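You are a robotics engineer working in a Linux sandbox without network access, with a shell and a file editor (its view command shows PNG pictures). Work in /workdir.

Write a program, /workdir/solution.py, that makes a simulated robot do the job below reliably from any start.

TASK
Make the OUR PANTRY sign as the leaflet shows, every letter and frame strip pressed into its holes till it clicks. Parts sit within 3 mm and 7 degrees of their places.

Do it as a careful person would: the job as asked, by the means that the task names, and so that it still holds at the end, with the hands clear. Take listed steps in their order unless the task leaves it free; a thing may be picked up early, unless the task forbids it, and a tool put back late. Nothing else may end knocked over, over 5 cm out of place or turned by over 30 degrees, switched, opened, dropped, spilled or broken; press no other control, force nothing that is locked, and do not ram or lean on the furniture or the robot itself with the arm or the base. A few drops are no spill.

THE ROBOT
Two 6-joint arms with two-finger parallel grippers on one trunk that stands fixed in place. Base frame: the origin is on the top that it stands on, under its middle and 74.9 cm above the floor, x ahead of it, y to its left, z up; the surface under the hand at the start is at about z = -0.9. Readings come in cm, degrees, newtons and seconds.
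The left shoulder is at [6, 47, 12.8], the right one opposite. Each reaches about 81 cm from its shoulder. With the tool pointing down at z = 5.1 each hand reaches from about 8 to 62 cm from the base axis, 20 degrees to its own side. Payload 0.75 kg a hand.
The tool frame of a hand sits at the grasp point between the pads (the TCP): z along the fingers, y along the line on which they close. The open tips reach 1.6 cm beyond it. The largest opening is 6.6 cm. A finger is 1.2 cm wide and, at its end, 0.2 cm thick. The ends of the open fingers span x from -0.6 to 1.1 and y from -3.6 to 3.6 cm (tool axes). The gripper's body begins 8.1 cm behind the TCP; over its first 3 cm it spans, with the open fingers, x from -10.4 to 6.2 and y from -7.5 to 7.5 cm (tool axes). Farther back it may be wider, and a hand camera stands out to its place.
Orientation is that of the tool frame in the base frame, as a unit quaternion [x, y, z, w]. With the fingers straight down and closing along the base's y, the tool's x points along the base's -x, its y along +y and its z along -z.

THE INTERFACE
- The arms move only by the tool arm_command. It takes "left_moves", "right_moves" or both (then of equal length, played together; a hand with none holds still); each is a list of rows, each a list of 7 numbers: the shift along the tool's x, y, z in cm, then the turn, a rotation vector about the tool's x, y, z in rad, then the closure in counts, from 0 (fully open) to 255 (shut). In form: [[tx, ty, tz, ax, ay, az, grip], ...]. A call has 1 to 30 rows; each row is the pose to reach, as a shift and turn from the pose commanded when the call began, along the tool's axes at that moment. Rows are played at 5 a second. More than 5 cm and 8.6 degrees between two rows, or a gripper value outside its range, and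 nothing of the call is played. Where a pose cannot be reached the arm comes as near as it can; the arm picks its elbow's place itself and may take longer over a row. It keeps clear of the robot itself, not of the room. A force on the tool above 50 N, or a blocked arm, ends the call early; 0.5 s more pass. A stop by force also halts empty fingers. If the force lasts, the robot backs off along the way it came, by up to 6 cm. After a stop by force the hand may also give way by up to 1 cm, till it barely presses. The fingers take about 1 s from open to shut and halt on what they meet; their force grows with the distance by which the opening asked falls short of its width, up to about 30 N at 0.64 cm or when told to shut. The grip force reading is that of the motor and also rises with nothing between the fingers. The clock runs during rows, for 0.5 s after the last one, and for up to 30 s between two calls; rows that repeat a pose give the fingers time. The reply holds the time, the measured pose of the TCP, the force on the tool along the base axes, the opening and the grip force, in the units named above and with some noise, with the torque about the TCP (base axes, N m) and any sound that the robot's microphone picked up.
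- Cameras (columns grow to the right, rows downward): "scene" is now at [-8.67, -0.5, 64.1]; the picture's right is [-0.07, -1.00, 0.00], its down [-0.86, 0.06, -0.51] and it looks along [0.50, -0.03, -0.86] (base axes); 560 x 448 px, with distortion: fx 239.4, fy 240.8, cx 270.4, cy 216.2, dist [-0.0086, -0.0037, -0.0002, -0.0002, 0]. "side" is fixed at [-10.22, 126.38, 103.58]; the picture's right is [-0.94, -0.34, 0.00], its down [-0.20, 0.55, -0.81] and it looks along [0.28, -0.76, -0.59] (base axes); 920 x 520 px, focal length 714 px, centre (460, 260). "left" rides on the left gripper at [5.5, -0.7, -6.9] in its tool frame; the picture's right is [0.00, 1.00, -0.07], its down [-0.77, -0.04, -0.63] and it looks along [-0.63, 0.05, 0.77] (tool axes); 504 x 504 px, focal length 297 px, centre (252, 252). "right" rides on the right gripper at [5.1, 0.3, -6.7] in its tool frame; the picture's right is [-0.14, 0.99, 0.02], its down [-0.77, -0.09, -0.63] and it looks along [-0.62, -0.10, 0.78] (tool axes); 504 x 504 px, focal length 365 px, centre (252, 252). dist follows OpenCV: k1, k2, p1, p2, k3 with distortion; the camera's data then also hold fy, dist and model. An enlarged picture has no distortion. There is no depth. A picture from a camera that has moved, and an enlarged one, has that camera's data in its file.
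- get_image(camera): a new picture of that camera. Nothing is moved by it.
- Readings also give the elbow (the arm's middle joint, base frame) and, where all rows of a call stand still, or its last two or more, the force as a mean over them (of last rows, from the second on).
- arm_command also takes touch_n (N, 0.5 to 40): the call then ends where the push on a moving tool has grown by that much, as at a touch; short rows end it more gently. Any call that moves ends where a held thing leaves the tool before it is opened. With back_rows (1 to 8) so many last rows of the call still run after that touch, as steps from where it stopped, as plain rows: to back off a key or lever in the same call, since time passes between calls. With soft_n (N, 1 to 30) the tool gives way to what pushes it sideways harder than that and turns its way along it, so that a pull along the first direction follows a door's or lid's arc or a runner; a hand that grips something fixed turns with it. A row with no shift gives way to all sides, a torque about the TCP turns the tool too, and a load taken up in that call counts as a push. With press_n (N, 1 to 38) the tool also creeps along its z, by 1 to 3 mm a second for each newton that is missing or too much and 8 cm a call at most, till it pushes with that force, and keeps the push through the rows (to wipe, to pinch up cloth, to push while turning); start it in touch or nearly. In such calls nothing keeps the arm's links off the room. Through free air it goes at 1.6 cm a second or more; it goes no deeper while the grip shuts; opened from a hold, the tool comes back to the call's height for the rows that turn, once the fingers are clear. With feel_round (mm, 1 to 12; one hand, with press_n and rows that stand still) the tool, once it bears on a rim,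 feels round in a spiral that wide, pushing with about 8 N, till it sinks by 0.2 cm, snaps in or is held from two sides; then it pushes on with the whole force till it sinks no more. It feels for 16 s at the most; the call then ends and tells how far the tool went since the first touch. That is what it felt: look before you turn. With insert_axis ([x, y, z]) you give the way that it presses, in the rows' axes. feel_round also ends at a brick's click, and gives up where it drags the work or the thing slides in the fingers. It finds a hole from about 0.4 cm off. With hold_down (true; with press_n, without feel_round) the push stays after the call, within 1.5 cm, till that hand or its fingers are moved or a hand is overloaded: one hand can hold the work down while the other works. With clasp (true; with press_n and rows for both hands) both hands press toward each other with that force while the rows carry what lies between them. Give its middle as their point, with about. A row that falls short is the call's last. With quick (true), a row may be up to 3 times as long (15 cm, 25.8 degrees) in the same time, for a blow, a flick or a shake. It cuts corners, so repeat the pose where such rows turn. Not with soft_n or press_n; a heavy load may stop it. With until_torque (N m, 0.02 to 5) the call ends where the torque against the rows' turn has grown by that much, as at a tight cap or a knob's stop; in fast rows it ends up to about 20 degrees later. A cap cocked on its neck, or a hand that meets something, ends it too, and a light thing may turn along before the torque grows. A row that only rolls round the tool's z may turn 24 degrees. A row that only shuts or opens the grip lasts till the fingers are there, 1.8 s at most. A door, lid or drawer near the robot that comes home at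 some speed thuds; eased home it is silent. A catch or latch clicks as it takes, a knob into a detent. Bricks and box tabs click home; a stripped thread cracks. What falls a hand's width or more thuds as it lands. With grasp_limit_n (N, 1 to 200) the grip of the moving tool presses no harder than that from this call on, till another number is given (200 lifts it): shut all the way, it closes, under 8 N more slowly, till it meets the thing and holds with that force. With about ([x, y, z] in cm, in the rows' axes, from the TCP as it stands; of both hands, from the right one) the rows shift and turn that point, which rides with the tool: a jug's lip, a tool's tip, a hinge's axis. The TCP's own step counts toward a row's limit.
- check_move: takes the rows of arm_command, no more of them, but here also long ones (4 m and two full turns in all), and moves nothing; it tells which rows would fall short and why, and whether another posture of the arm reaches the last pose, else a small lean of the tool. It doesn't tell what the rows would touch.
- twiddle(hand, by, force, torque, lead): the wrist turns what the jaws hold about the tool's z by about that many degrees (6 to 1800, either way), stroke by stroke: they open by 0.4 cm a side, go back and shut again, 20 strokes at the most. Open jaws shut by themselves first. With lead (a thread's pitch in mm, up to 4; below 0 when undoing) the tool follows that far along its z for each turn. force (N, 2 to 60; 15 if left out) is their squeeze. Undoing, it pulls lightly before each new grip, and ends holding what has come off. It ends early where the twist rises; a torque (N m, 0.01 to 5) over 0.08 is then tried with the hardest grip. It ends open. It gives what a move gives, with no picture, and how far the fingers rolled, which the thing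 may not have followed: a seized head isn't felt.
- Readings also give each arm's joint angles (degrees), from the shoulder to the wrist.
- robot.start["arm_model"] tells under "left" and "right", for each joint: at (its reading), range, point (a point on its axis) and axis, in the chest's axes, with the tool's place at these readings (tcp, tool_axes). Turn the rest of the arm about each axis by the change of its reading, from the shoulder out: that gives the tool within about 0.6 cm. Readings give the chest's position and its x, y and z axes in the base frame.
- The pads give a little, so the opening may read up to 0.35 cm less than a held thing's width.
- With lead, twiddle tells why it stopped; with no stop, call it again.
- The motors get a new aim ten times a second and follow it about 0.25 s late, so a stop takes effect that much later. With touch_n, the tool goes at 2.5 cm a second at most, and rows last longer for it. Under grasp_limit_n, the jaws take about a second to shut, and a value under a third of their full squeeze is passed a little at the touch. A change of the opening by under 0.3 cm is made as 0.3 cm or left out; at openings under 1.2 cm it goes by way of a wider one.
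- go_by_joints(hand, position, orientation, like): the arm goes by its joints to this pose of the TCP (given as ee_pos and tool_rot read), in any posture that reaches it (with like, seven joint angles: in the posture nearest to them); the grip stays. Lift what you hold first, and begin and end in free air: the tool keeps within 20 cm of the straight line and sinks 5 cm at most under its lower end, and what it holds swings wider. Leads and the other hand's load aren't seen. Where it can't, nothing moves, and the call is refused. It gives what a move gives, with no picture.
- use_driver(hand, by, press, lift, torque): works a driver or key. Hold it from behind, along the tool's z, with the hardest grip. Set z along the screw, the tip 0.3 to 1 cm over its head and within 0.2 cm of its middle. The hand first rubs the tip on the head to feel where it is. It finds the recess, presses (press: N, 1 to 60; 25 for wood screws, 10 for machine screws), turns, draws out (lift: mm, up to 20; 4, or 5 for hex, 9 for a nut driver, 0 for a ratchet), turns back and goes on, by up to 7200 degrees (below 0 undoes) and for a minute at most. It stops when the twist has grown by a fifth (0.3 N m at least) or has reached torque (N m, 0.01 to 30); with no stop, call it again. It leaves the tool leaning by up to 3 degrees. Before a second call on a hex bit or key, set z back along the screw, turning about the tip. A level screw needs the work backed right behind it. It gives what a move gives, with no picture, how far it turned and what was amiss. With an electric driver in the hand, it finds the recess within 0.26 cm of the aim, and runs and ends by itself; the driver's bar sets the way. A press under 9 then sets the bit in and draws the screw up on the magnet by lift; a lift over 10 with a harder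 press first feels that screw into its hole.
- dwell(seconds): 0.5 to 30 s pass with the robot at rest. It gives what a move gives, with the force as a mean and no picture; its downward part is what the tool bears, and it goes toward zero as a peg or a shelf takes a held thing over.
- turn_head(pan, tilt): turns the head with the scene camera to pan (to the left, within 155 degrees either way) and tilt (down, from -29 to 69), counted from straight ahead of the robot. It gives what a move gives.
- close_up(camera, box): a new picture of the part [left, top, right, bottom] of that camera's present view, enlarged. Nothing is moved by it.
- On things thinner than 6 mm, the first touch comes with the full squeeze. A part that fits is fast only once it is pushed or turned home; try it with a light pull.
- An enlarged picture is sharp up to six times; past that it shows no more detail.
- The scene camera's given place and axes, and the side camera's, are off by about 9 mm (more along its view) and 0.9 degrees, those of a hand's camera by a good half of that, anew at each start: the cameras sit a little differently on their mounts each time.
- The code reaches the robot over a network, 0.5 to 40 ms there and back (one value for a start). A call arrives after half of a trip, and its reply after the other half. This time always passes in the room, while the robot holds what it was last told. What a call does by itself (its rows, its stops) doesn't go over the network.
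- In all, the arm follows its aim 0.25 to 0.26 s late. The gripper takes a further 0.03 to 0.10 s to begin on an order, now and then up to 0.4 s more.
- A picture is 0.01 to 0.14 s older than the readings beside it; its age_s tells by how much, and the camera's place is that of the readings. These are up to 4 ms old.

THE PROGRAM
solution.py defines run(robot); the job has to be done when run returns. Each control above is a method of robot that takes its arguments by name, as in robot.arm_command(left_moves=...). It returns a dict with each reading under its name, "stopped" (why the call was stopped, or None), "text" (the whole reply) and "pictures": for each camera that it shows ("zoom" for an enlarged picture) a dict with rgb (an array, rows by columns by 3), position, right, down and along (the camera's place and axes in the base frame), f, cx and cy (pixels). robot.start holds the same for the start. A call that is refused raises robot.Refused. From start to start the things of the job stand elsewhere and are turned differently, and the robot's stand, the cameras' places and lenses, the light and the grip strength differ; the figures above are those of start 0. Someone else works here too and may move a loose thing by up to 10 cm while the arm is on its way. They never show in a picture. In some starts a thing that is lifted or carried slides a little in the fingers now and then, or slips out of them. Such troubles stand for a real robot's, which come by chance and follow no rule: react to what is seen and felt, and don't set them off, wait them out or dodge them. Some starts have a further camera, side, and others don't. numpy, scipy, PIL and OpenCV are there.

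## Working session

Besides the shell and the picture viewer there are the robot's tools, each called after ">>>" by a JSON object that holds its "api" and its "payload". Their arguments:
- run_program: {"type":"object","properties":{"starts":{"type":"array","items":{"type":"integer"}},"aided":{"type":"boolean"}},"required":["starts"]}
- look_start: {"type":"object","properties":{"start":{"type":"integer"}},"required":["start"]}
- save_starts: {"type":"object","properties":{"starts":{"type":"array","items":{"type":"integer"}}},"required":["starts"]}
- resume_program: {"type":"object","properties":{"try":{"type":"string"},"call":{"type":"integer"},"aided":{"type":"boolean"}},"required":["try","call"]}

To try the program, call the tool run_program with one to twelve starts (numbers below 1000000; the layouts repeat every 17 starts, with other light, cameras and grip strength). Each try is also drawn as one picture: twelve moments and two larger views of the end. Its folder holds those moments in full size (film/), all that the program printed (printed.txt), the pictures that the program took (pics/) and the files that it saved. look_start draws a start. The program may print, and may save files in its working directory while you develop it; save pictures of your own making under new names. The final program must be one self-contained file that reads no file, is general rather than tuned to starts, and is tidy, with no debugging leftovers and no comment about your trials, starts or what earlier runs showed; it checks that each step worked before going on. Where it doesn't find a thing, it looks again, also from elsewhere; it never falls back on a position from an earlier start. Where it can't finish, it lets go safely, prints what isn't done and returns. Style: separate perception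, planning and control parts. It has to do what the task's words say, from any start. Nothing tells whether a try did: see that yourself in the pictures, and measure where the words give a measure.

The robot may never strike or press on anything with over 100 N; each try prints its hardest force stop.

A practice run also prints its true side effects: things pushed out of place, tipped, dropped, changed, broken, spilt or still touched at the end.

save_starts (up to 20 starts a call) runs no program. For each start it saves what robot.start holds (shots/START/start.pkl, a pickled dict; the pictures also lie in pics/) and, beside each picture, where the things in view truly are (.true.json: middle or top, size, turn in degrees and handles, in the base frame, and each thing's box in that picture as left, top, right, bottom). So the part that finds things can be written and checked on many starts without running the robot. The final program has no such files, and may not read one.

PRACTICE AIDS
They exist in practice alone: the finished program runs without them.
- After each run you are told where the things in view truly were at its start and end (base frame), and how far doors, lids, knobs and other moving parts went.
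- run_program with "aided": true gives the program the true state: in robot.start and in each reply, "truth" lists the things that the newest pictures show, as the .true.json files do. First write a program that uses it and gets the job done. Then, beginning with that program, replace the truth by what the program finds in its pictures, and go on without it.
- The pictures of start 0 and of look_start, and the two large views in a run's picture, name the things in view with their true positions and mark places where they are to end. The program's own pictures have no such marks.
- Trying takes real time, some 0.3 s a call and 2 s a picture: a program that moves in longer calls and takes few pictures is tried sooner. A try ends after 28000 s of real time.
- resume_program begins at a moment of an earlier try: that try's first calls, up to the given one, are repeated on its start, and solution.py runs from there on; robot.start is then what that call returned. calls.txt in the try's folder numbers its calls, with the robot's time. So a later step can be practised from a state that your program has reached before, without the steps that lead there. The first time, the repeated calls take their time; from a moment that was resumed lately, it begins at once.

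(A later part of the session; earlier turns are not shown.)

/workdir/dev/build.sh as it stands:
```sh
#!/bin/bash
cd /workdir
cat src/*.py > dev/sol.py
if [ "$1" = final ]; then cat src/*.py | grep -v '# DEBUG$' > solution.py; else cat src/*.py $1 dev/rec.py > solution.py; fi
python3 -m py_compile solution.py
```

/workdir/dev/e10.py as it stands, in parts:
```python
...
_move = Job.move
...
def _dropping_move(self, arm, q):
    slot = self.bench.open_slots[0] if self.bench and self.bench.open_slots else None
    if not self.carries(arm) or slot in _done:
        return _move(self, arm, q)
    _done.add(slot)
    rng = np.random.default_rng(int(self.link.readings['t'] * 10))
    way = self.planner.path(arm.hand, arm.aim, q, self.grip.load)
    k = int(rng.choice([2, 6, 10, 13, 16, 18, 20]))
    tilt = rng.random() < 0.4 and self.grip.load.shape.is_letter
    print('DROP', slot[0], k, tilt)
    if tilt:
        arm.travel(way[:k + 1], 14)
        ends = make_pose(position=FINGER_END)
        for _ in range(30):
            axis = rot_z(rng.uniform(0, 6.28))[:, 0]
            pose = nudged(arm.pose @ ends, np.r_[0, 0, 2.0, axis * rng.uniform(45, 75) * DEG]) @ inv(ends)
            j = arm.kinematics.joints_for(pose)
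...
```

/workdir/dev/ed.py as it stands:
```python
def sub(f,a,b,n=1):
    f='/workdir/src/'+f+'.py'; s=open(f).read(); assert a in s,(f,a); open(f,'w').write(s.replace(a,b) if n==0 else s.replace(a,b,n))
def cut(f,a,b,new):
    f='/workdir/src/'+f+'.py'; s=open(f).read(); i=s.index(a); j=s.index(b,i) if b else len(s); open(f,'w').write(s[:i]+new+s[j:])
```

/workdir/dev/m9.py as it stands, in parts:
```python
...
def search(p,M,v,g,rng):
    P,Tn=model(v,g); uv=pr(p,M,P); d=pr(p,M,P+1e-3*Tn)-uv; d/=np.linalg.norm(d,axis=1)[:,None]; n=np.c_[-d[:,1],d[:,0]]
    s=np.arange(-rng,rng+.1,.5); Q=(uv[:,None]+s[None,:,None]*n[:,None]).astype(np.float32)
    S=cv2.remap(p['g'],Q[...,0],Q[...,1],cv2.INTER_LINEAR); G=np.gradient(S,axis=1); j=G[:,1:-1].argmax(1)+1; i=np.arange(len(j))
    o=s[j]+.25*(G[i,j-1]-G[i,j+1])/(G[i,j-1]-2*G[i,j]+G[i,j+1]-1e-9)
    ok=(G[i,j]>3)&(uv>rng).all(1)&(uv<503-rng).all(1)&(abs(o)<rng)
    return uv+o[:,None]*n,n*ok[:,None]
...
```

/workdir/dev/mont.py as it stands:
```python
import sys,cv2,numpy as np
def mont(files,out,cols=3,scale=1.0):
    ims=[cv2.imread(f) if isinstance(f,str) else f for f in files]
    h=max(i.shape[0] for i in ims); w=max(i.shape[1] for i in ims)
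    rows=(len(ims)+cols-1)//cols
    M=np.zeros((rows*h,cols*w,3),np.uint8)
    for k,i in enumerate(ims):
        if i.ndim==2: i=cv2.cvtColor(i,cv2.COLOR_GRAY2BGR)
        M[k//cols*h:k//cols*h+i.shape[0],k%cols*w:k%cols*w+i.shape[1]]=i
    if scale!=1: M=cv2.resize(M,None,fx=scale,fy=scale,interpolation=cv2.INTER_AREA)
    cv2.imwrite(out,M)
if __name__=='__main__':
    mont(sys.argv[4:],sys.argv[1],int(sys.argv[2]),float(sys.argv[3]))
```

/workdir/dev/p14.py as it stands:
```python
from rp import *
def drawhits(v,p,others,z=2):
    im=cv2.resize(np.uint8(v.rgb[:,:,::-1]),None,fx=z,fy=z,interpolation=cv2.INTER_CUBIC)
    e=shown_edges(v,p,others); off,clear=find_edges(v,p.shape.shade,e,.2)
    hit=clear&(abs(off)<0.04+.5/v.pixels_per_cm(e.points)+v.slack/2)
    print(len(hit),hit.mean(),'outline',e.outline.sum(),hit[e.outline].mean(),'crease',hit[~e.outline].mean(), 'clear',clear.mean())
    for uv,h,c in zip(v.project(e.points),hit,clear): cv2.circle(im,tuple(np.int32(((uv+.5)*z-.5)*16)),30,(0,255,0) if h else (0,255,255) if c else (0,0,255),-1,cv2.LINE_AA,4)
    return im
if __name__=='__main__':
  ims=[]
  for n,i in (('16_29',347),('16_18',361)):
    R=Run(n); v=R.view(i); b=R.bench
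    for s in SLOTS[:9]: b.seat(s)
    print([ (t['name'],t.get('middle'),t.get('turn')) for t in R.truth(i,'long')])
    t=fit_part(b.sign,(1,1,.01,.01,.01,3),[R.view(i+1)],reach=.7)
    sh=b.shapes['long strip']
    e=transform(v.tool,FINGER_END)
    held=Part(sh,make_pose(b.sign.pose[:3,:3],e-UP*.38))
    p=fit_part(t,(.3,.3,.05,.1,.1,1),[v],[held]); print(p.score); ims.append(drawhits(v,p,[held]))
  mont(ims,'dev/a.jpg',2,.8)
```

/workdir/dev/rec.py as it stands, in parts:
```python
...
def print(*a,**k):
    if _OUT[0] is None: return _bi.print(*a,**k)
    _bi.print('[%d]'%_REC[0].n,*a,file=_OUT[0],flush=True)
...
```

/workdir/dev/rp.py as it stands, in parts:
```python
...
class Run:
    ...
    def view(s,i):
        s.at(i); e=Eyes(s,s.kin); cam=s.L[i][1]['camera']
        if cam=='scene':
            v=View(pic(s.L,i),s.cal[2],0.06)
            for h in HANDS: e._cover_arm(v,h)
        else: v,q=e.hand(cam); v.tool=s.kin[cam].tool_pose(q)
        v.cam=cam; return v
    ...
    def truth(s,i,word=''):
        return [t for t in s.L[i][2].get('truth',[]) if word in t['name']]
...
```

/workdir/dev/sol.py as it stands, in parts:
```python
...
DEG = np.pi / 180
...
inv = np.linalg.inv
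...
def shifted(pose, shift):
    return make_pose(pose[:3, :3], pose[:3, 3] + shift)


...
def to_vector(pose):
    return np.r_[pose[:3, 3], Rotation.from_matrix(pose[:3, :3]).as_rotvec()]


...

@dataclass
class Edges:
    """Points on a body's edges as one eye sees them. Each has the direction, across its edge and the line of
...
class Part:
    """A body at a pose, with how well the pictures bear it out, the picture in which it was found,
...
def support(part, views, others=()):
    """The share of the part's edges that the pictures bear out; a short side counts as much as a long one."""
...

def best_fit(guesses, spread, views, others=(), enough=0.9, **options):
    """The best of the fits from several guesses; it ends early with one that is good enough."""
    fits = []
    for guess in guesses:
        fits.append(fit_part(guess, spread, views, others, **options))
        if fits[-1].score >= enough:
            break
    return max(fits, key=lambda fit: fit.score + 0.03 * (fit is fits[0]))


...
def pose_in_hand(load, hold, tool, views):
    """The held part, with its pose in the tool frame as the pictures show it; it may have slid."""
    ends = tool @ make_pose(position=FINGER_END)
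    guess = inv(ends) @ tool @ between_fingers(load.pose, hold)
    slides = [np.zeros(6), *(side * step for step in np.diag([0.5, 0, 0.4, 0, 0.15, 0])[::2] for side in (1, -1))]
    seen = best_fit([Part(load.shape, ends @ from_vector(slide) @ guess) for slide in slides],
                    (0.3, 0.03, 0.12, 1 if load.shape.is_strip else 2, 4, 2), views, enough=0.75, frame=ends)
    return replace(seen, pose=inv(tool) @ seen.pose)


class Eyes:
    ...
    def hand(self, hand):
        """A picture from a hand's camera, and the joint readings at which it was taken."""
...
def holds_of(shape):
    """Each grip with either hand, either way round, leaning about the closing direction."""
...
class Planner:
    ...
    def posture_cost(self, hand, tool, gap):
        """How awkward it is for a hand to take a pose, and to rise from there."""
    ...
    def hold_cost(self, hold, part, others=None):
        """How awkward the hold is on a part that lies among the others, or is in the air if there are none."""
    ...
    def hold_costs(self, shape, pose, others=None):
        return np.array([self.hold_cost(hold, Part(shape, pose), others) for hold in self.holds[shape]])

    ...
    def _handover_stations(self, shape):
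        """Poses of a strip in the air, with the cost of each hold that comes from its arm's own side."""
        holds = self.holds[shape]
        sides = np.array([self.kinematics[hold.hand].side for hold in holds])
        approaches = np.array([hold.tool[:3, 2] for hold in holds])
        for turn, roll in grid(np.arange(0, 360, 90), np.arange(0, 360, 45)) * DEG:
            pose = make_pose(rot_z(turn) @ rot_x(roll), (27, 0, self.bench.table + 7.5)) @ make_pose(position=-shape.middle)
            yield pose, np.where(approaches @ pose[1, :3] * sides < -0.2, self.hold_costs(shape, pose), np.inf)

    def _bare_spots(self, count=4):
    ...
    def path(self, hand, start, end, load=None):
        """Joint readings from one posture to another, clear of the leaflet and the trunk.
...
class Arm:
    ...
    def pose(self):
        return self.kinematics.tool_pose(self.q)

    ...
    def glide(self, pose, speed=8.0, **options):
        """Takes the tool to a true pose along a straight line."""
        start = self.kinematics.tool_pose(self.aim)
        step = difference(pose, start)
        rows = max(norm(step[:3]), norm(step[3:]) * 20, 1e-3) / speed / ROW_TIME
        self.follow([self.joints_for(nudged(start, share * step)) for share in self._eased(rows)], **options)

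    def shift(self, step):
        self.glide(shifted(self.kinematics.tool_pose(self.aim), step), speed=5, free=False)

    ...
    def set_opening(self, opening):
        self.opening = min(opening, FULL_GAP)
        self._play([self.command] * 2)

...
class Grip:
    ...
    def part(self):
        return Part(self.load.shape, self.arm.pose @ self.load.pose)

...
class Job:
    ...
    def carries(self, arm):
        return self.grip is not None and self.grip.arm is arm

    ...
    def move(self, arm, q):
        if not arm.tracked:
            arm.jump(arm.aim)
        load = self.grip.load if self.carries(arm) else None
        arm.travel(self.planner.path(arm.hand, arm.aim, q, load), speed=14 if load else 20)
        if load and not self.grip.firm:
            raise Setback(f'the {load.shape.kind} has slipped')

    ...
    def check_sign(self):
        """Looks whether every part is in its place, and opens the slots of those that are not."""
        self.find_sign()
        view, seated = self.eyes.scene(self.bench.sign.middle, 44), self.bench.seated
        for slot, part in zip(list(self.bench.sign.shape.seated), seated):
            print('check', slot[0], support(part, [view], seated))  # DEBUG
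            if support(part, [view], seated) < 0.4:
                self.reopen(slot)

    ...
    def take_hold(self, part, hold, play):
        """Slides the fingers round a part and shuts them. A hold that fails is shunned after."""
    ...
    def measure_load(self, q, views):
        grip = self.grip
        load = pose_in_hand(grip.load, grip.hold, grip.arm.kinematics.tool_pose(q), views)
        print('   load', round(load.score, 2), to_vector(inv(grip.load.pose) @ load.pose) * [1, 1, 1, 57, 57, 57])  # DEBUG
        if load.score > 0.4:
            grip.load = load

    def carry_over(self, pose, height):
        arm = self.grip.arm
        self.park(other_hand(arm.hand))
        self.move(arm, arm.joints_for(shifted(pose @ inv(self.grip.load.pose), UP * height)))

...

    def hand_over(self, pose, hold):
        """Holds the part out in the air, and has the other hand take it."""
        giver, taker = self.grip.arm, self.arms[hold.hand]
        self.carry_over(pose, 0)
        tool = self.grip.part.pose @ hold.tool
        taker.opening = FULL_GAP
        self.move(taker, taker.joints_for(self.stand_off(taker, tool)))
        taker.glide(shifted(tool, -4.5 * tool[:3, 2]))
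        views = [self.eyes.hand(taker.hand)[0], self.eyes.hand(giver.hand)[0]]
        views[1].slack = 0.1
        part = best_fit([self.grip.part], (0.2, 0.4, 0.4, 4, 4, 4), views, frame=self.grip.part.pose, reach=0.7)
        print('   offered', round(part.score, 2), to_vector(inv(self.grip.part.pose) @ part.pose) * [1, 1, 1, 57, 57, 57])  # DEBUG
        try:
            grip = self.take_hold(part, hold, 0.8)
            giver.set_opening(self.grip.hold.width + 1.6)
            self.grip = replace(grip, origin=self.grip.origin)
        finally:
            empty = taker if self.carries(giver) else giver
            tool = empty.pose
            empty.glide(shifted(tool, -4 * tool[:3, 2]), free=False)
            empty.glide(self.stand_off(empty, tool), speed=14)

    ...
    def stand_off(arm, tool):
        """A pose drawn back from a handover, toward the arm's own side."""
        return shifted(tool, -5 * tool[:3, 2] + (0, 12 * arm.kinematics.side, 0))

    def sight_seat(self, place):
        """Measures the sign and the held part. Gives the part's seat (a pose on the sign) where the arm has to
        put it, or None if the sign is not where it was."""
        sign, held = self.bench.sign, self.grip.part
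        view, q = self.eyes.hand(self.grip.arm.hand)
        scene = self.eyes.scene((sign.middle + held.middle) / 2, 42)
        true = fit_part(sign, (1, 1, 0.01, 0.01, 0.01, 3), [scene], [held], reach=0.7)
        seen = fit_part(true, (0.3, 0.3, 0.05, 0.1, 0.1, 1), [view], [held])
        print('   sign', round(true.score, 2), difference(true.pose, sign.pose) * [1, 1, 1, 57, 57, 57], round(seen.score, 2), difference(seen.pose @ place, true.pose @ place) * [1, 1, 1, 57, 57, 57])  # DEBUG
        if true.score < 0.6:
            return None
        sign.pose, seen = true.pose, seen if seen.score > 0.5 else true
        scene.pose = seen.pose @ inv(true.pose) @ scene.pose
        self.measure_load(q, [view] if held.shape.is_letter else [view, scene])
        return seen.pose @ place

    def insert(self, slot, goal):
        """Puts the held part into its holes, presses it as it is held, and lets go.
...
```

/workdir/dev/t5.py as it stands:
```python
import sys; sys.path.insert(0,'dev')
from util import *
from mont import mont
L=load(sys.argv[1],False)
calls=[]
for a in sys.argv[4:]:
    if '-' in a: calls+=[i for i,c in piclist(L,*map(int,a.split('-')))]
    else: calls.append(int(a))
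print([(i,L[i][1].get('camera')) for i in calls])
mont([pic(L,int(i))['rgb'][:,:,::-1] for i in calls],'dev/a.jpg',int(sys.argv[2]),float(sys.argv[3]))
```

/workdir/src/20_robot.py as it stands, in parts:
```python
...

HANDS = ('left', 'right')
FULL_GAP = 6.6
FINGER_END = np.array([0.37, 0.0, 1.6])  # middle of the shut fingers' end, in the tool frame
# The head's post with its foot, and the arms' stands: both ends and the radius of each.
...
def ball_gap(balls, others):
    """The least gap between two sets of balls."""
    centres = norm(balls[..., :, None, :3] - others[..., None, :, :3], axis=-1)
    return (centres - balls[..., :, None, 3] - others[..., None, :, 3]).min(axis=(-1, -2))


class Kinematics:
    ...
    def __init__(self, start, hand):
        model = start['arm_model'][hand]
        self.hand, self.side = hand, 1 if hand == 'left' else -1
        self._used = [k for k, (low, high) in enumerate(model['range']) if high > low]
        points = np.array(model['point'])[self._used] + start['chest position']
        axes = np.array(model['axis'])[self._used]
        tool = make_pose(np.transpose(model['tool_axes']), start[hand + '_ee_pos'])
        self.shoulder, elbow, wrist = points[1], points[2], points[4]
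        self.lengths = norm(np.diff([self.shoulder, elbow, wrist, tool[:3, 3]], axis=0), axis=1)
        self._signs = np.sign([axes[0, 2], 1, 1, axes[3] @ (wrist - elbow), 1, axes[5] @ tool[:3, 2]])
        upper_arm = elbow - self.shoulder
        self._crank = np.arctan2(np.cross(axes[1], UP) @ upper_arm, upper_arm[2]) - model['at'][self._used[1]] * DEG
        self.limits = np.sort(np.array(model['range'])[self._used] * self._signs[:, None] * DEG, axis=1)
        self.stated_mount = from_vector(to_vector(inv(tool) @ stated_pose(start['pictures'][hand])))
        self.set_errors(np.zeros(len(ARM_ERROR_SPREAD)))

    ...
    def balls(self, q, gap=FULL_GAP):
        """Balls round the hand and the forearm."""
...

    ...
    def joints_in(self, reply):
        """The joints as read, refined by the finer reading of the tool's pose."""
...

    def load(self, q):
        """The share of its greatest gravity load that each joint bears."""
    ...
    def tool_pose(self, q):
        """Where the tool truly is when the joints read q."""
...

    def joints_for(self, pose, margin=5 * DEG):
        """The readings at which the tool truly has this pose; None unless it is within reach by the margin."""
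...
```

```bash
cd /workdir && python3 dev/t5.py 18_64 4 0.7 362 363 382 383; cd dev; python3 - <<'EOF'
from rp import *
R=Run('18_64')
for i in range(357,378):
    n,kw,r=R.L[i]
    if 'left_ee_pos' in r:
        q={h:R.kin[h].joints_in(r) for h in HANDS}
        print(i,n,list(kw)[:1],*[ (R.kin[h].tool_pose(q[h])[:3,3].round(1),R.kin[h].tool_pose(q[h])[:3,2].round(2),r[h+'_finger_gap']) for h in HANDS],round(ball_gap(*[R.kin[h].balls(q[h],r[h+'_finger_gap']) for h in HANDS]),1), [ (t['centre'],t['yaw']) for t in R.truth(i,'short')][-1:] if r['pictures'] else '')
EOF
```

```text
[(362, 'left'), (363, 'right'), (382, 'left'), (383, 'right')]
357 arm_command ['right_moves'] (array([26.6, 58. , 22.2]), array([ 0.02, -0.01, -1.  ]), 2.28) (array([ 24.9, -15.9,   6. ]), array([-0.25,  0.02, -0.97]), 1.6) 59.0 
358 arm_command ['right_moves'] (array([26.6, 58. , 22.2]), array([ 0.02, -0.01, -1.  ]), 2.28) (array([22. , -6.3,  7.3]), array([ 0.34, -0.11, -0.93]), 1.6) 43.2 
359 arm_command ['right_moves'] (array([26.6, 58. , 22.2]), array([ 0.02, -0.01, -1.  ]), 2.28) (array([26.2, -2.9,  8.1]), array([ 0.68,  0.26, -0.68]), 1.6) 47.6 
360 arm_command ['left_moves'] (array([31.3, 16. , 11.5]), array([-0.68, -0.26, -0.68]), 6.6) (array([26.2, -2.9,  8.1]), array([ 0.68,  0.26, -0.68]), 1.6) 14.9 
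361 arm_command ['left_moves'] (array([30.9,  3.9, 11.2]), array([-0.68, -0.26, -0.69]), 6.6) (array([26.2, -2.9,  8.1]), array([ 0.68,  0.26, -0.68]), 1.6) 6.8 
364 arm_command ['left_moves'] (array([30.7,  3.4,  9. ]), array([-0.9 , -0.26, -0.35]), 3.1) (array([26.2, -2.9,  8.1]), array([ 0.68,  0.26, -0.68]), 1.6) 6.9 
365 arm_command ['left_moves'] (array([30.5,  3.2,  8.8]), array([-0.9 , -0.26, -0.35]), 3.1) (array([26.2, -2.9,  8.1]), array([ 0.68,  0.26, -0.68]), 1.6) 6.6 
366 arm_command ['left_moves'] (array([28.4,  2.8,  8.1]), array([-0.9 , -0.26, -0.34]), 3.1) (array([26.2, -2.9,  8.1]), array([ 0.68,  0.26, -0.68]), 1.6) 5.0 
367 arm_command ['left_moves'] (array([28.1,  2.6,  8. ]), array([-0.9 , -0.26, -0.34]), 3.1) (array([26.2, -2.9,  8.1]), array([ 0.68,  0.26, -0.68]), 1.6) 4.8 
368 arm_command ['left_moves'] (array([28.2,  2.7,  7.8]), array([-0.9 , -0.26, -0.35]), 1.8) (array([26.1, -2.8,  8.2]), array([ 0.69,  0.26, -0.68]), 1.6) 5.0 
369 arm_command ['left_moves'] (array([28.1,  2.7,  7.9]), array([-0.9 , -0.26, -0.35]), 3.4) (array([26.2, -2.8,  8.2]), array([ 0.69,  0.26, -0.68]), 1.6) 4.8 
370 arm_command ['left_moves'] (array([30.8,  3.4,  9. ]), array([-0.9 , -0.26, -0.35]), 3.4) (array([26.2, -2.8,  8.2]), array([ 0.69,  0.26, -0.68]), 1.6) 6.9 
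371 arm_command ['left_moves'] (array([34.4,  4.4, 10.4]), array([-0.9 , -0.26, -0.34]), 3.4) (array([26.2, -2.8,  8.2]), array([ 0.69,  0.26, -0.68]), 1.6) 10.4 
372 arm_command ['left_moves'] (array([35.3, 16.7, 10.9]), array([-0.9 , -0.26, -0.34]), 3.4) (array([26.2, -2.8,  8.2]), array([ 0.69,  0.26, -0.68]), 1.6) 19.7 
373 arm_command ['left_moves'] (array([35.3, 16.7, 10.9]), array([-0.9 , -0.26, -0.34]), 4.12) (array([26.2, -2.8,  8.2]), array([ 0.69,  0.26, -0.68]), 1.6) 19.6 
374 arm_command ['left_moves'] (array([35.3, 16.7, 11.3]), array([-0.9 , -0.25, -0.35]), 4.12) (array([26.2, -2.8,  8.2]), array([ 0.69,  0.26, -0.68]), 1.6) 19.6 
375 arm_command ['right_moves'] (array([35.3, 16.7, 11.3]), array([-0.9 , -0.25, -0.35]), 4.12) (array([26.2, -2.8,  8.6]), array([ 0.68,  0.26, -0.68]), 1.6) 19.5 
376 arm_command ['left_moves'] (array([26.4, 57.9, 22.3]), array([ 0.03, -0.01, -1.  ]), 4.12) (array([26.2, -2.8,  8.6]), array([ 0.68,  0.26, -0.68]), 1.6) 47.3 
377 arm_command ['right_moves'] (array([26.4, 57.9, 22.3]), array([ 0.03, -0.01, -1.  ]), 4.12) (array([24.9,  0.9, 11.6]), array([ 0.07,  0.13, -0.99]), 1.6) 39.7 
```

View /workdir/dev/a.jpg

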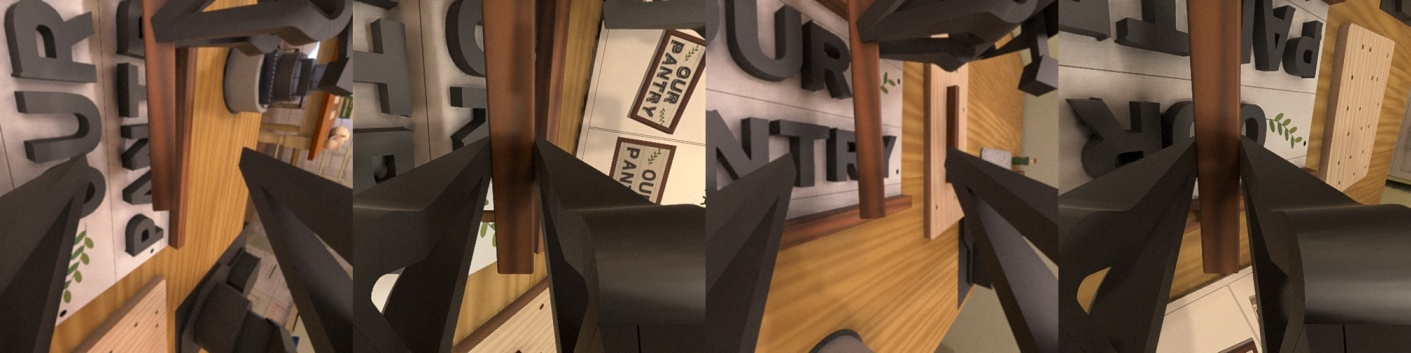

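```bash
cd /workdir && grep -H 'offered' runs/01[0-8]*/log.txt | cut -c6-140 | sed 's/  */ /g'; echo; grep -h ' load ' runs/01[68]*/log.txt | sed 's/  */ /g;s/\[ /[/g' | awk '{s=$3; gsub(/[\[\]]/,""); m=0; for(i=4;i<=6;i++) if($i>m||-$i>m) m=($i>0?$i:-$i); r=0; for(i=7;i<=9;i++) if($i>r||-$i>r) r=($i>0?$i:-$i); if(s<0.62||m>0.35||r>4) print}' | head -50; cat dev/t8.py
```

```text
010_start8/log.txt:[422] offered 0.73 [-0.47 -0.06 0.06 -7.04 -1.33 -2.4 ]
010_start8/log.txt:[532] offered 0.88 [-0.28 -0.13 -0.09 2.21 -0.19 0.1 ]
010_start8/log.txt:[629] offered 0.78 [-0.01 0.16 0.07 -3.69 -0.12 -0.16]
016_start21/log.txt:[432] offered 0.55 [-0.32 0.02 0.08 0.88 0.11 -0.05]
016_start22/log.txt:[461] offered 0.66 [ 0.02 -0.04 0.02 -0.14 -0.03 0.05]
016_start23/log.txt:[290] offered 0.74 [0. 0.04 0.14 7.6 0.41 0.26]
016_start26/log.txt:[433] offered 0.85 [ 0.06 -0.25 -0.05 -0.29 -0.2 2.96]
016_start27/log.txt:[494] offered 0.57 [-0.08 -0.04 0.13 0.69 -0.06 -0.11]
018_start54/log.txt:[402] offered 0.73 [-0.03 -0.03 0.01 0.02 -0.01 -0.08]
018_start59/log.txt:[348] offered 0.77 [ 0.01 -0.15 -0.01 0.21 -0.04 2.47]
018_start60/log.txt:[451] offered 0.87 [ 0. 0. 0. -0.79 -0.05 -0.01]
018_start61/log.txt:[572] offered 0.74 [ 0.1 -0.05 -0.2 -1.81 -0.05 -0.27]
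018_start62/log.txt:[397] offered 0.86 [-0.01 -0.02 0. 0.4 -0.16 0.16]
018_start64/log.txt:[363] offered 0.46 [-0.04 0.57 0.26 23.84 -0.09 0.13]
018_start64/log.txt:[383] offered 0.68 [-0. 0. -0.07 -0.34 -0.12 0.25]
018_start65/log.txt:[612] offered 0.86 [ 0.07 0.02 0.08 -0.27 -0.08 0.24]

321 load 0.93 -0.05 -0.08 -0.17 -4.18 9.57 -0.86
281 load 0.8 -0.71 0.01 0.33 -1.33 -1.58 -0.72
134 load 0.61 0.03 -0.01 -0.02 -0.01 -0.96 -0.34
214 load 0.61 -0.02 0.02 -0.01 -0.38 0.72 -0.38
120 load 0.54 0.08 0.01 -0.03 -0.34 -0.66 -0.88
437 load 0.66 -1.05 0.03 0.04 -0.23 -0.12 0.02
608 load 0.61 -1.01 0.02 0.06 -0.15 0.07 0.28
303 load 0.3 0.02 0.01 0. 0.03 0.35 -0.93
113 load 0.61 -0.03 -0. -0.02 -0.46 -0.48 -0.6 
200 load 0.98 0.05 0.41 -0.03 1.27 1.09 1.95
327 load 0.61 -0. 0.01 -0.01 1.31 -0.07 -0.08
89 load 0.88 -0.53 -0.03 -0.13 0.4 3.35 -0.88
371 load 0.68 0. 0.18 0.07 8.83 0.43 0.01
392 load 0.67 -0. 0.09 0.3 11.72 0.16 -0.12
119 load 0.61 0.04 -0.01 -0.03 -0.4 0.02 -0.33
277 load 0.51 0.13 -0.06 0.47 -2.68 5.79 -4.25
296 load 0.61 -0.48 -0.06 -0.01 2.57 -8.53 1.19
70 load 0.85 -0. 1.13 -0.52 -1.82 0.65 0. 
144 load 0.61 -0.02 -0.01 0.03 -0.02 0.24 0.04
388 load 0.61 -0.07 -0. -0.02 0.07 0.56 -0.13
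import sys,json,time; sys.path.insert(0,'dev')
from t4 import *
LF={0:(66,-1,-93),4:(58,0,-90),10:(61,2,-90),12:(62,2,-90),15:(62,2,-90)}
def bench_of(s):
    st=pickle.load(open(f'shots/{s}/start.pkl','rb')); T={}
    for f in glob.glob(f'shots/{s}/pics/*.true.json'):
        d=json.load(open(f)); d=d if isinstance(d,list) else d['things']
        for t in d:
            if 'centre' in t: T[t['name'],tuple(t['centre'])]=t
    T=list(T.values()); sg=[t for t in T if t['name']=='sign board'][0]; sc=sg['size'][0]/33.6
    b=Bench(make_pose(rot_z(sg['yaw']*DEG),at_height(sg['centre'],sg['foot_top_z'][1])),sc)
    lf=[(*t['centre'][:2],t['yaw']) for t in T if 'leaflet' in t['name']] or [LF[s]]; x,y,yaw=lf[0]
    b.leaflet=Part(Leaflet(),make_pose(rot_z((yaw+90)*DEG),(x,y,b.table))@make_pose(position=(-9.65,0,0)))
    for t in T:
        if 'shaped' in t['name']: sh=b.shapes[t['name'][0].upper()]; R=rot_z(t['yaw']*DEG)
        elif 'strip' in t['name']: sh=b.shapes[t['name'].replace('frame ','')]; R=rot_z((t['yaw']+90*('short' in t['name']))*DEG)@rot_x(90*DEG*(t['tilt']>80))
        else: continue
        b.loose.append(Part(sh,make_pose(R,t['centre'])@make_pose(position=-UP*(sh.height-sh.peg_length)/2)))
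    return b,Planner(b,{h:Kinematics(st,h) for h in HANDS})
def lean(h): return round(np.arccos(abs(h.tool[1:3,2]).max().clip(0,1) if 0 else abs(h.tool[2,2]).clip(0,1))/DEG)
if __name__=='__main__':
  for s in map(int,sys.argv[1:]):
    t=time.time(); b,P=bench_of(s); out=[]
    for slot in SLOTS:
        R=[(P.route(p,slot),p) for p in b.loose if p.shape.kind==slot[0]]; R=[x for x in R if x[0]]
        if not R: out.append(slot[0][0]+':NONE')
        else:
            r,p=min(R,key=lambda x:x[0].cost); b.loose.remove(p); k=P.kinematics[r.hold.hand]
            q0,q1=[k.joints_for(shifted(x@r.hold.tool,UP*HOVER)) for x in (p.pose,r.target)]
            try: P.path(r.hold.hand,q0,q1,Part(p.shape,inv(r.hold.tool))); e=''
            except Setback: e='!PATH'
            room=P.arm_room(r.hold.hand,k.joints_for(r.target@r.hold.tool),r.hold.width+1)
            out.append(f"{slot[0][0]}:{r.hold.hand[0]}{lean(r.hold)}{'' if r.action=='insert' else r.action[0].upper()}/{r.cost:.0f}{e}"+(f'(room {room:.1f})' if room<1.5 else ''))
        b.seat(slot)
    print(s,' '.join(out),round(time.time()-t))
```

```bash
cd /workdir && cat > /tmp/e.py <<'EOF'
import sys; sys.path.insert(0,'/workdir/dev')
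from ed import *
cut('60_job','    def hand_over','    def sight_seat','''    def hand_over(self, pose, hold):
        """Holds the part out in the air, and has the other hand take it."""
        giver, taker = self.grip.arm, self.arms[hold.hand]
        self.carry_over(pose, 0)
        tool = self.grip.part.pose @ hold.tool
        taker.opening = FULL_GAP
        self.move(taker, taker.joints_for(stand_off(tool, taker.kinematics)))
        taker.glide(shifted(tool, -4.5 * tool[:3, 2]))
        (across, _), (view, q) = self.eyes.hand(taker.hand), self.eyes.hand(giver.hand)
        across.slack = 0.1
        self.measure_load(q, [view, across])
        try:
            grip = self.take_hold(self.grip.part, hold, 0.8)
            giver.set_opening(self.grip.hold.width + 1.6)
            self.grip = replace(grip, origin=self.grip.origin)
        finally:
            empty = taker if self.carries(giver) else giver
            empty.shift(-4 * empty.pose[:3, 2])
            self.move(empty, empty.joints_for(stand_off(tool if empty is taker else pose @ given.tool, empty.kinematics)))

''')
EOF
cat > /tmp/e.py <<'EOF'
import sys; sys.path.insert(0,'/workdir/dev')
from ed import *
cut('60_job','    def hand_over','    def sight_seat','''    def hand_over(self, pose, hold):
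        """Holds the part out in the air, and has the other hand take it."""
        giver, taker = self.grip.arm, self.arms[hold.hand]
        self.carry_over(pose, 0)
        tool = self.grip.part.pose @ hold.tool
        taker.opening = FULL_GAP
        self.move(taker, taker.joints_for(stand_off(taker.hand, tool)))
        taker.glide(shifted(tool, -4 * tool[:3, 2]))
        (across, _), (view, q) = self.eyes.hand(taker.hand), self.eyes.hand(giver.hand)
        across.slack = 0.1
        self.measure_load(q, [view, across])
        try:
            grip = self.take_hold(self.grip.part, hold, 0.8)
            giver.set_opening(self.grip.hold.width + 1.6)
            self.grip = replace(grip, origin=self.grip.origin)
        finally:
            empty, tool = (taker, tool) if self.carries(giver) else (giver, giver.pose)
            empty.glide(shifted(tool, -4 * tool[:3, 2]), free=False)
            empty.glide(stand_off(empty.hand, tool), speed=14)

''')
sub('40_planning','''@dataclass
class Route:''','''def stand_off(hand, tool):
    """A pose drawn back from a handover, toward the hand's own side."""
    return shifted(tool, -4 * tool[:3, 2] + (0, 12 * SIDES[hand], 1))


@dataclass
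class Route:''')
sub('40_planning','''        sides = np.array([self.kinematics[hold.hand].side for hold in holds])
        approaches = np.array([hold.tool[:3, 2] for hold in holds])
''','')
sub('40_planning','''        """Poses of a strip in the air, with the cost of each hold that comes from its arm's own side."""
        holds = self.holds[shape]
''','''        """Poses of a strip in the air, with the cost of each hold that its hand can come to from its own side."""
        def cost(hold):
            tool = pose @ hold.tool
            if tool[1, 2] * SIDES[hold.hand] > -0.2:
                return np.inf
            return max(self.hold_cost(hold, Part(shape, pose)),
                       self.posture_cost(hold.hand, stand_off(hold.hand, tool), FULL_GAP))

''')
sub('40_planning','''            yield pose, np.where(approaches @ pose[1, :3] * sides < -0.2, self.hold_costs(shape, pose), np.inf)
''','''            yield pose, np.array([cost(hold) for hold in self.holds[shape]])
''')
sub('20_robot',"HANDS = ('left', 'right')\n","HANDS = ('left', 'right')\nSIDES = {'left': 1, 'right': -1}\n")
sub('20_robot',"self.hand, self.side = hand, 1 if hand == 'left' else -1","self.hand, self.side = hand, SIDES[hand]")
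sub('31_parts','1 if load.shape.is_strip else 2','0.3 if load.shape.is_strip else 2')
EOF
python3 /tmp/e.py && dev/build.sh && (python3 dev/t8.py 0 2 4 6 8 10 12 14 16 & python3 dev/t8.py 1 3 5 7 9 11 13 15; wait) | sort -n
```

```text
0 U:l15/2 R:l15/2 O:l30/3 A:l15/1 N:l0/1 P:l30/2 R:l0/0 T:l0/1 Y:l0/0 l:r0/0 l:r30/2 s:r30/3 s:r0/1 4
1 U:l0/0 R:l0/1 O:l0/1 A:l15/1 N:l15/1 P:l0/0 R:l30/1 T:l15/1 Y:l0S/7 l:r30/1 l:r0/0 s:r0/1 s:r15/5(room 1.5) 6
2 U:l45/7(room 1.0) R:l30/2 O:l15/1 A:l0/0 N:l15/1 P:l15/0 R:l30/2 T:l30/1 Y:l0S/7 l:r15/2 l:r0/1 s:r30/2 s:r0/0 6
3 U:l15/1 R:l0/1 O:l15/1 A:l0/0 N:l0/1 P:l15/1 R:l0/0 T:l0/0 Y:l0/0 l:r0/0 l:r30/7 s:r15/2 s:r0/1 4
4 U:l15/1 R:l15/2 O:l0/0 A:l0/0 N:l0/1 P:l0/0 R:l30/2 T:l15/0 Y:l15S/7 l:r0/1 l:r0/1 s:r45H/17 s:r0/0 15
5 U:l0/1 R:l0/1 O:l15/1 A:l30/2 N:l15/1 P:l30/3 R:l0/1 T:l0/1 Y:l0/1 l:r0/2 l:r15/2 s:r0/0 s:r45H/16 14
6 U:l30/2 R:l30/2 O:l15/1 A:l0/0 N:l0/1 P:l15/0 R:l30/2 T:l15/0 Y:l30/3 l:r15/3 l:r0/1 s:r45/8 s:r0/0 13
7 U:l45/6(room 1.0) R:l0S/8 O:l0S/8 A:l30/1 N:l30/3 P:l0S/7 R:l30/1 T:l30/2 Y:l15/1 l:r0/0 l:r0/0 s:r0/1 s:r0/1 18
8 U:l0/0 R:l0/1 O:l0/0 A:l0/0 N:l0/1 P:l15/0 R:l15/0 T:l0/0 Y:l15/1 l:r15/1 l:r0/1 s:r90H/12 s:r0/0 14
9 U:l15/1 R:l0/1 O:l15/1 A:l0/0 N:l0/1 P:l15/1 R:l0/0 T:l0/0 Y:l0/0 l:r0/0 l:r15/1 s:r15/1 s:r90H/13 14
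10 U:l30/4 R:l0S/8 O:l15S/8 A:l30/1 N:l30/2 P:l0S/7 R:l15/1 T:l15/1 Y:l15/1 l:r0/0 l:r0/0 s:r0/1 s:r90H/12 27
11 U:l15/1 R:l15/1 O:l0/0 A:l15/1 N:l15/1 P:l15/1 R:l30/2 T:l30/1 Y:l0S/7 l:r0/1 l:r0/1 s:r0/0 s:r90H/25 16
12 U:l30/3 R:l0S/8 O:l0S/8 A:l30/1 N:l30/2 P:l0S/7 R:l15/1 T:l15/1 Y:l0/0 l:r0/0 l:r0/0 s:r15/6(room 0.4) s:r0/1 16
13 U:l0/1 R:l0/1 O:l0/0 A:l0/0 N:l0/1 P:l15/0 R:l0/0 T:l0/0 Y:l15/0 l:r15/2 l:r0/1 s:r90H/12 s:r0/0 14
14 U:l15/2 R:l0/1 O:l0/0 A:l15/1 N:l15/0 P:l30/2 R:l0/1 T:l0/1 Y:l0/1 l:r15/2 l:r0/1 s:r0/0 s:r45H/16 14
15 U:l0/0 R:l0/1 O:l0/1 A:l0/0 N:l0/1 P:l0/0 R:l0/0 T:l0/0 Y:l15/1 l:r30H/21 l:r0/0 s:r15/1 s:r90H/18 23
16 U:l15/1 R:l30/2 O:l15/1 A:l30/1 N:l30/1 P:l15/1 R:l0S/7 T:l0S/7 Y:l0S/7 l:r15/0 l:r0/0 s:r0/1 s:r15/7(room 0.6) 20
```

```bash
cd /workdir && grep -H '] check' runs/018*/log.txt runs/016*/log.txt | awk '$NF<0.8' | cut -c6-80; for s in 62 65; do python3 - <<EOF
import re
L=open('runs/018_start$s/log.txt').read().split('\n')
i=[k for k,l in enumerate(L) if 'feel 0.5' in l][0]
for l in L[i-16:i+16]:
    if 'feel' not in l: print(re.sub(' +',' ',l)[:150])
print()
EOF
done
```

```text
018_start54/log.txt:[501] check short strip 0.49999999999999994
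018_start61/log.txt:[624] check N 0.7698412698412699
018_start61/log.txt:[624] check P 0.7452830188679245
018_start63/log.txt:[607] check N 0.7794117647058824
018_start63/log.txt:[607] check P 0.7419354838709677
018_start63/log.txt:[607] check R 0.7862068965517242
018_start63/log.txt:[607] check long strip 0.7657784011220197
018_start63/log.txt:[607] check long strip 0.6957894736842105
018_start63/log.txt:[607] check short strip 0.5340909090909091
016_start17/log.txt:[383] check N 0.7777777777777778
016_start17/log.txt:[383] check P 0.7640449438202247
016_start17/log.txt:[383] check short strip 0.5340909090909091
016_start23/log.txt:[828] check long strip 0.08333333333333333
016_start24/log.txt:[498] check short strip 0.5681818181818182
016_start26/log.txt:[485] check R 0.7966101694915254
016_start27/log.txt:[544] check N 0.782258064516129
[75] ===== ('R', 4.825, 3.615, 0) 144.3
[75] route insert left 1.0 4.175924045499295 [ 0.26 -0. -0.97]
[77] hover 0.84 [ 0.01 0.01 0.01 -0. 0.02 0.19] False
[79] home 0.25 [-0.03 0.13 0.14 -0.03 0.12 0.14]
[83] grasp [0.07 0.03 0.07] [-0.03 -0.02 0.05] 0.6 -0.06592404549929487 [-0.19 0.56 2.99]
[87] sign 0.97 [ 0.02 -0.01 0. -0. -0. 0.01] 0.97 [-0.03 0.01 0.01 -0.06 0.05 -0.09]
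[87] load 0.82 [ 0.05 -0.04 -0. -1.12 0.04 -0.45]
[89] home 0.25 [-0.05 0.04 0.26 -0.05 0.04 0.24]
[90] down 0.7 [-0.05 0.02 0.85 -0.06 0.02 0.85] [-0.4 0.6 1.4]
[91] down 0.45 [-0.01 -0.07 0.78 -0.04 -0.08 0.8 ] [-2. 4.5 6.4]
[92] down 0.2 [-0.02 -0.06 0.78 -0.02 -0.06 0.8 ] [-2.9 4.3 9.2]
[97] down -0.1 [ 0.08 -0.13 0.78 0.07 -0.13 0.83] [-3.4 4.6 9.8]
[102] down -0.1 [-0.2 -0.43 0.8 -0.21 -0.43 0.87] [-1.9 1.6 8.2]
[106] sign 0.97 [-0.03 0.05 0. -0. 0. 0.05] 0.96 [-0. 0.01 0.02 -0.05 0.05 -0.07]
[106] load 0.84 [-0.24 0.04 -0.01 0.54 -1.41 1.09]
[108] home 0.25 [-0.03 0.04 0.27 -0.02 0.04 0.25]
[109] down 0.7 [ 0.08 -0.05 0.84 0.06 -0.06 0.85] [-1.5 1.8 1.1]
[110] down 0.45 [ 0. -0.06 0.65 0. -0.06 0.66] [ 0.4 -0.5 3.4]
[111] down 0.2 [ 0.02 -0.06 0.64 0.01 -0.07 0.65] [-1.6 0.2 9.2]
[113] down -0.1 [ 0.04 0.01 0.11 -0.01 0. 0.12] [-5.4 11. 3.1]
[114] !! ['heard: snap'] None
[114] press 7.0 [ 0.01 0.05 -0.1 ] [-0.14 0.91 13.89]
[118] ===== ('O', -4.79, 3.64, 0) 201.4

[264] ===== ('P', -11.69, -3.73, 0) 399.1
[264] route insert left 2.1 4.465866915512096 [-0.5 0. -0.87]
[266] hover 0.75 [-0.07 0.01 0.02 0. 0.02 0.4 ] False
[268] home 0.25 [ 0.01 -0.16 0.12 0.01 -0.17 0.12]
[272] grasp [ 0. 0. -0.01] [-0.01 0.03 -0.05] 0.6 -0.015866915512095403 [ 0.3 -0.03 2. ]
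[277] sign 0.95 [ 0. -0. 0. 0. -0. 0.02] 0.98 [ 0.02 -0.01 0.02 -0.03 -0.01 0.08]
[277] load 0.51 [ 0.13 -0.06 0.47 -2.68 5.79 -4.25]
[279] home 0.25 [ 0.04 -0.11 0.34 0.05 -0.09 0.32]
[280] home 0.15 [ 0.02 -0.08 0.35 0.03 -0.06 0.33]
[281] down 0.7 [ 0. -0.22 0.9 -0. -0.22 0.86] [ 2.6 -5.6 5.9]
[282] down 0.45 [-0.01 -0.22 0.89 -0.01 -0.23 0.86] [-0.7 -1.4 5.3]
[287] down -0.1 [ 0.06 -0.33 0.72 0.06 -0.33 0.67] [ 1.2 -2.5 13.4]
[292] down -0.1 [ 0.09 -0.18 0.42 0.09 -0.17 0.38] [ 0.7 -1. 12.4]
[296] sign 0.94 [-0.11 -0.54 0. -0. -0. 1.04] 1.0 [ 0.04 -0.04 0. 0.01 -0.01 0.14]
[296] load 0.61 [-0.48 -0.06 -0.01 2.57 -8.53 1.19]
[298] home 0.25 [ 0.04 -0.01 0.35 0.04 -0.01 0.34]
[299] down 0.7 [-0.04 -0.02 0.76 -0.04 -0.02 0.77] [-1.2 3.2 5.7]
[300] down 0.45 [-0.01 -0.07 0.7 -0.01 -0.06 0.7 ] [-1.2 3.4 8.4]
[301] down 0.2 [-0.02 -0.08 0.69 -0.01 -0.08 0.68] [-2.8 5. 9.1]
[303] down -0.1 [ 0.01 -0.17 0.29 0.04 -0.13 0.25] [ 5.4 -11.5 -1.2]
[304] press 7.0 [-0. -0.01 0.01] [-0.24 0.8 10.91]
[305] press 14.0 [-0.01 -0.03 0.01] [-1.11 4.76 16.94]
[306] press 20.18448384948448 [ 0.02 -0.03 0.01] [ 2.45 -6.9 18.82]
```

```bash
cd /workdir/dev && cat > q2.py <<'EOF'
from rp import *
from p14 import drawhits
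ims=[]
for spec in sys.argv[1:]:
    n,i,kind,lean=spec.split(':'); R=Run(n); i=int(i); v=R.view(i); b=R.bench; sh=b.shapes[kind]
    gap=R.readings[v.cam+'_finger_gap']
    H=[h for h in holds_of(sh) if h.hand==v.cam and abs(h.width-gap-.1)<.25 and h.tool[2,2]<-.5 and abs(np.arccos(-h.tool[2,2])/DEG-int(lean))<3]
    F=[(pose_in_hand(Part(sh,inv(h.tool)),h,v.tool,[v]),h) for h in H]; f,h=max(F,key=lambda x:x[0].score)
    p0=Part(sh,v.tool@inv(h.tool)); print(support(p0,[v]),f.score,to_vector(h.tool@f.pose)*[1,1,1,57,57,57])
    v.rgb=255*(v.rgb/255)**.6
    ims+=[drawhits(v,p0,()),drawhits(v,Part(sh,v.tool@f.pose),())]
mont(ims,'a.jpg',2,.7)
EOF
python3 q2.py 18_65:276:P:30
```

```text
0.47560975609756095 0.5 [ 0.072 -0.003  0.083 -0.093 -0.118  0.171]
82 0.47560975609756095 outline 58 0.3620689655172414 crease 0.75 clear 0.524390243902439
82 0.5 outline 58 0.39655172413793105 crease 0.75 clear 0.5365853658536586
```

View /workdir/dev/a.jpg

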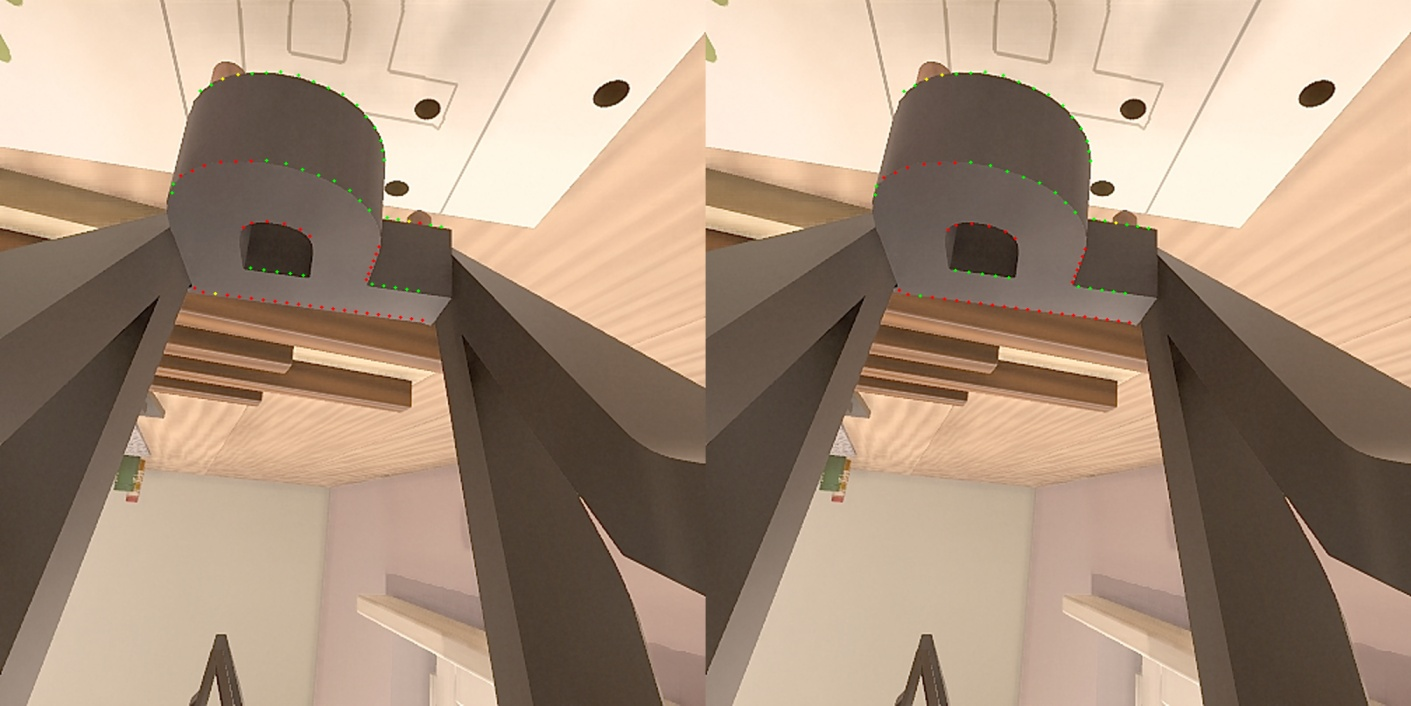

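```bash
cd /workdir && cat > /tmp/e.py <<'EOF'
import sys; sys.path.insert(0,'/workdir/dev')
from ed import *
sub('31_parts','''def best_fit(guesses, spread, views, others=(), enough=0.9, **options):
    """The best of the fits from several guesses; it ends early with one that is good enough."""''','''def best_fit(guesses, spread, views, others=(), enough=0.9, favour=0.03, **options):
    """The best of the fits from several guesses, with a favour for the first; a good enough one ends the search."""''')
sub('31_parts','fit.score + 0.03 * (fit is fits[0])','fit.score + favour * (fit is fits[0])')
sub('31_parts','''(0.3, 0.03, 0.12, 0.3 if load.shape.is_strip else 2, 4, 2), views, enough=0.75, frame=ends)''','''(0.3, 0.03, 0.12, 0.3 if load.shape.is_strip else 2, 4, 2), views,
                    enough=0.75, favour=0.08, frame=ends)''')
sub('60_job','if support(part, [view], seated) < 0.4:','if support(part, [view], seated) < 0.3:')
EOF
python3 /tmp/e.py && python3 - <<'EOF'
s=open('/workdir/dev/e10.py').read()
s=s.replace("    way = self.planner","    if rng.random() > (0.33 if self.grip.load.shape.is_letter else 0.8):\n        return _move(self, arm, q)\n    way = self.planner").replace("rng.random() < 0.4 and","rng.random() < 0.15 and")
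open('/workdir/dev/e10.py','w').write(s)
EOF
dev/build.sh dev/e10.py
```

```text
(no output)
```

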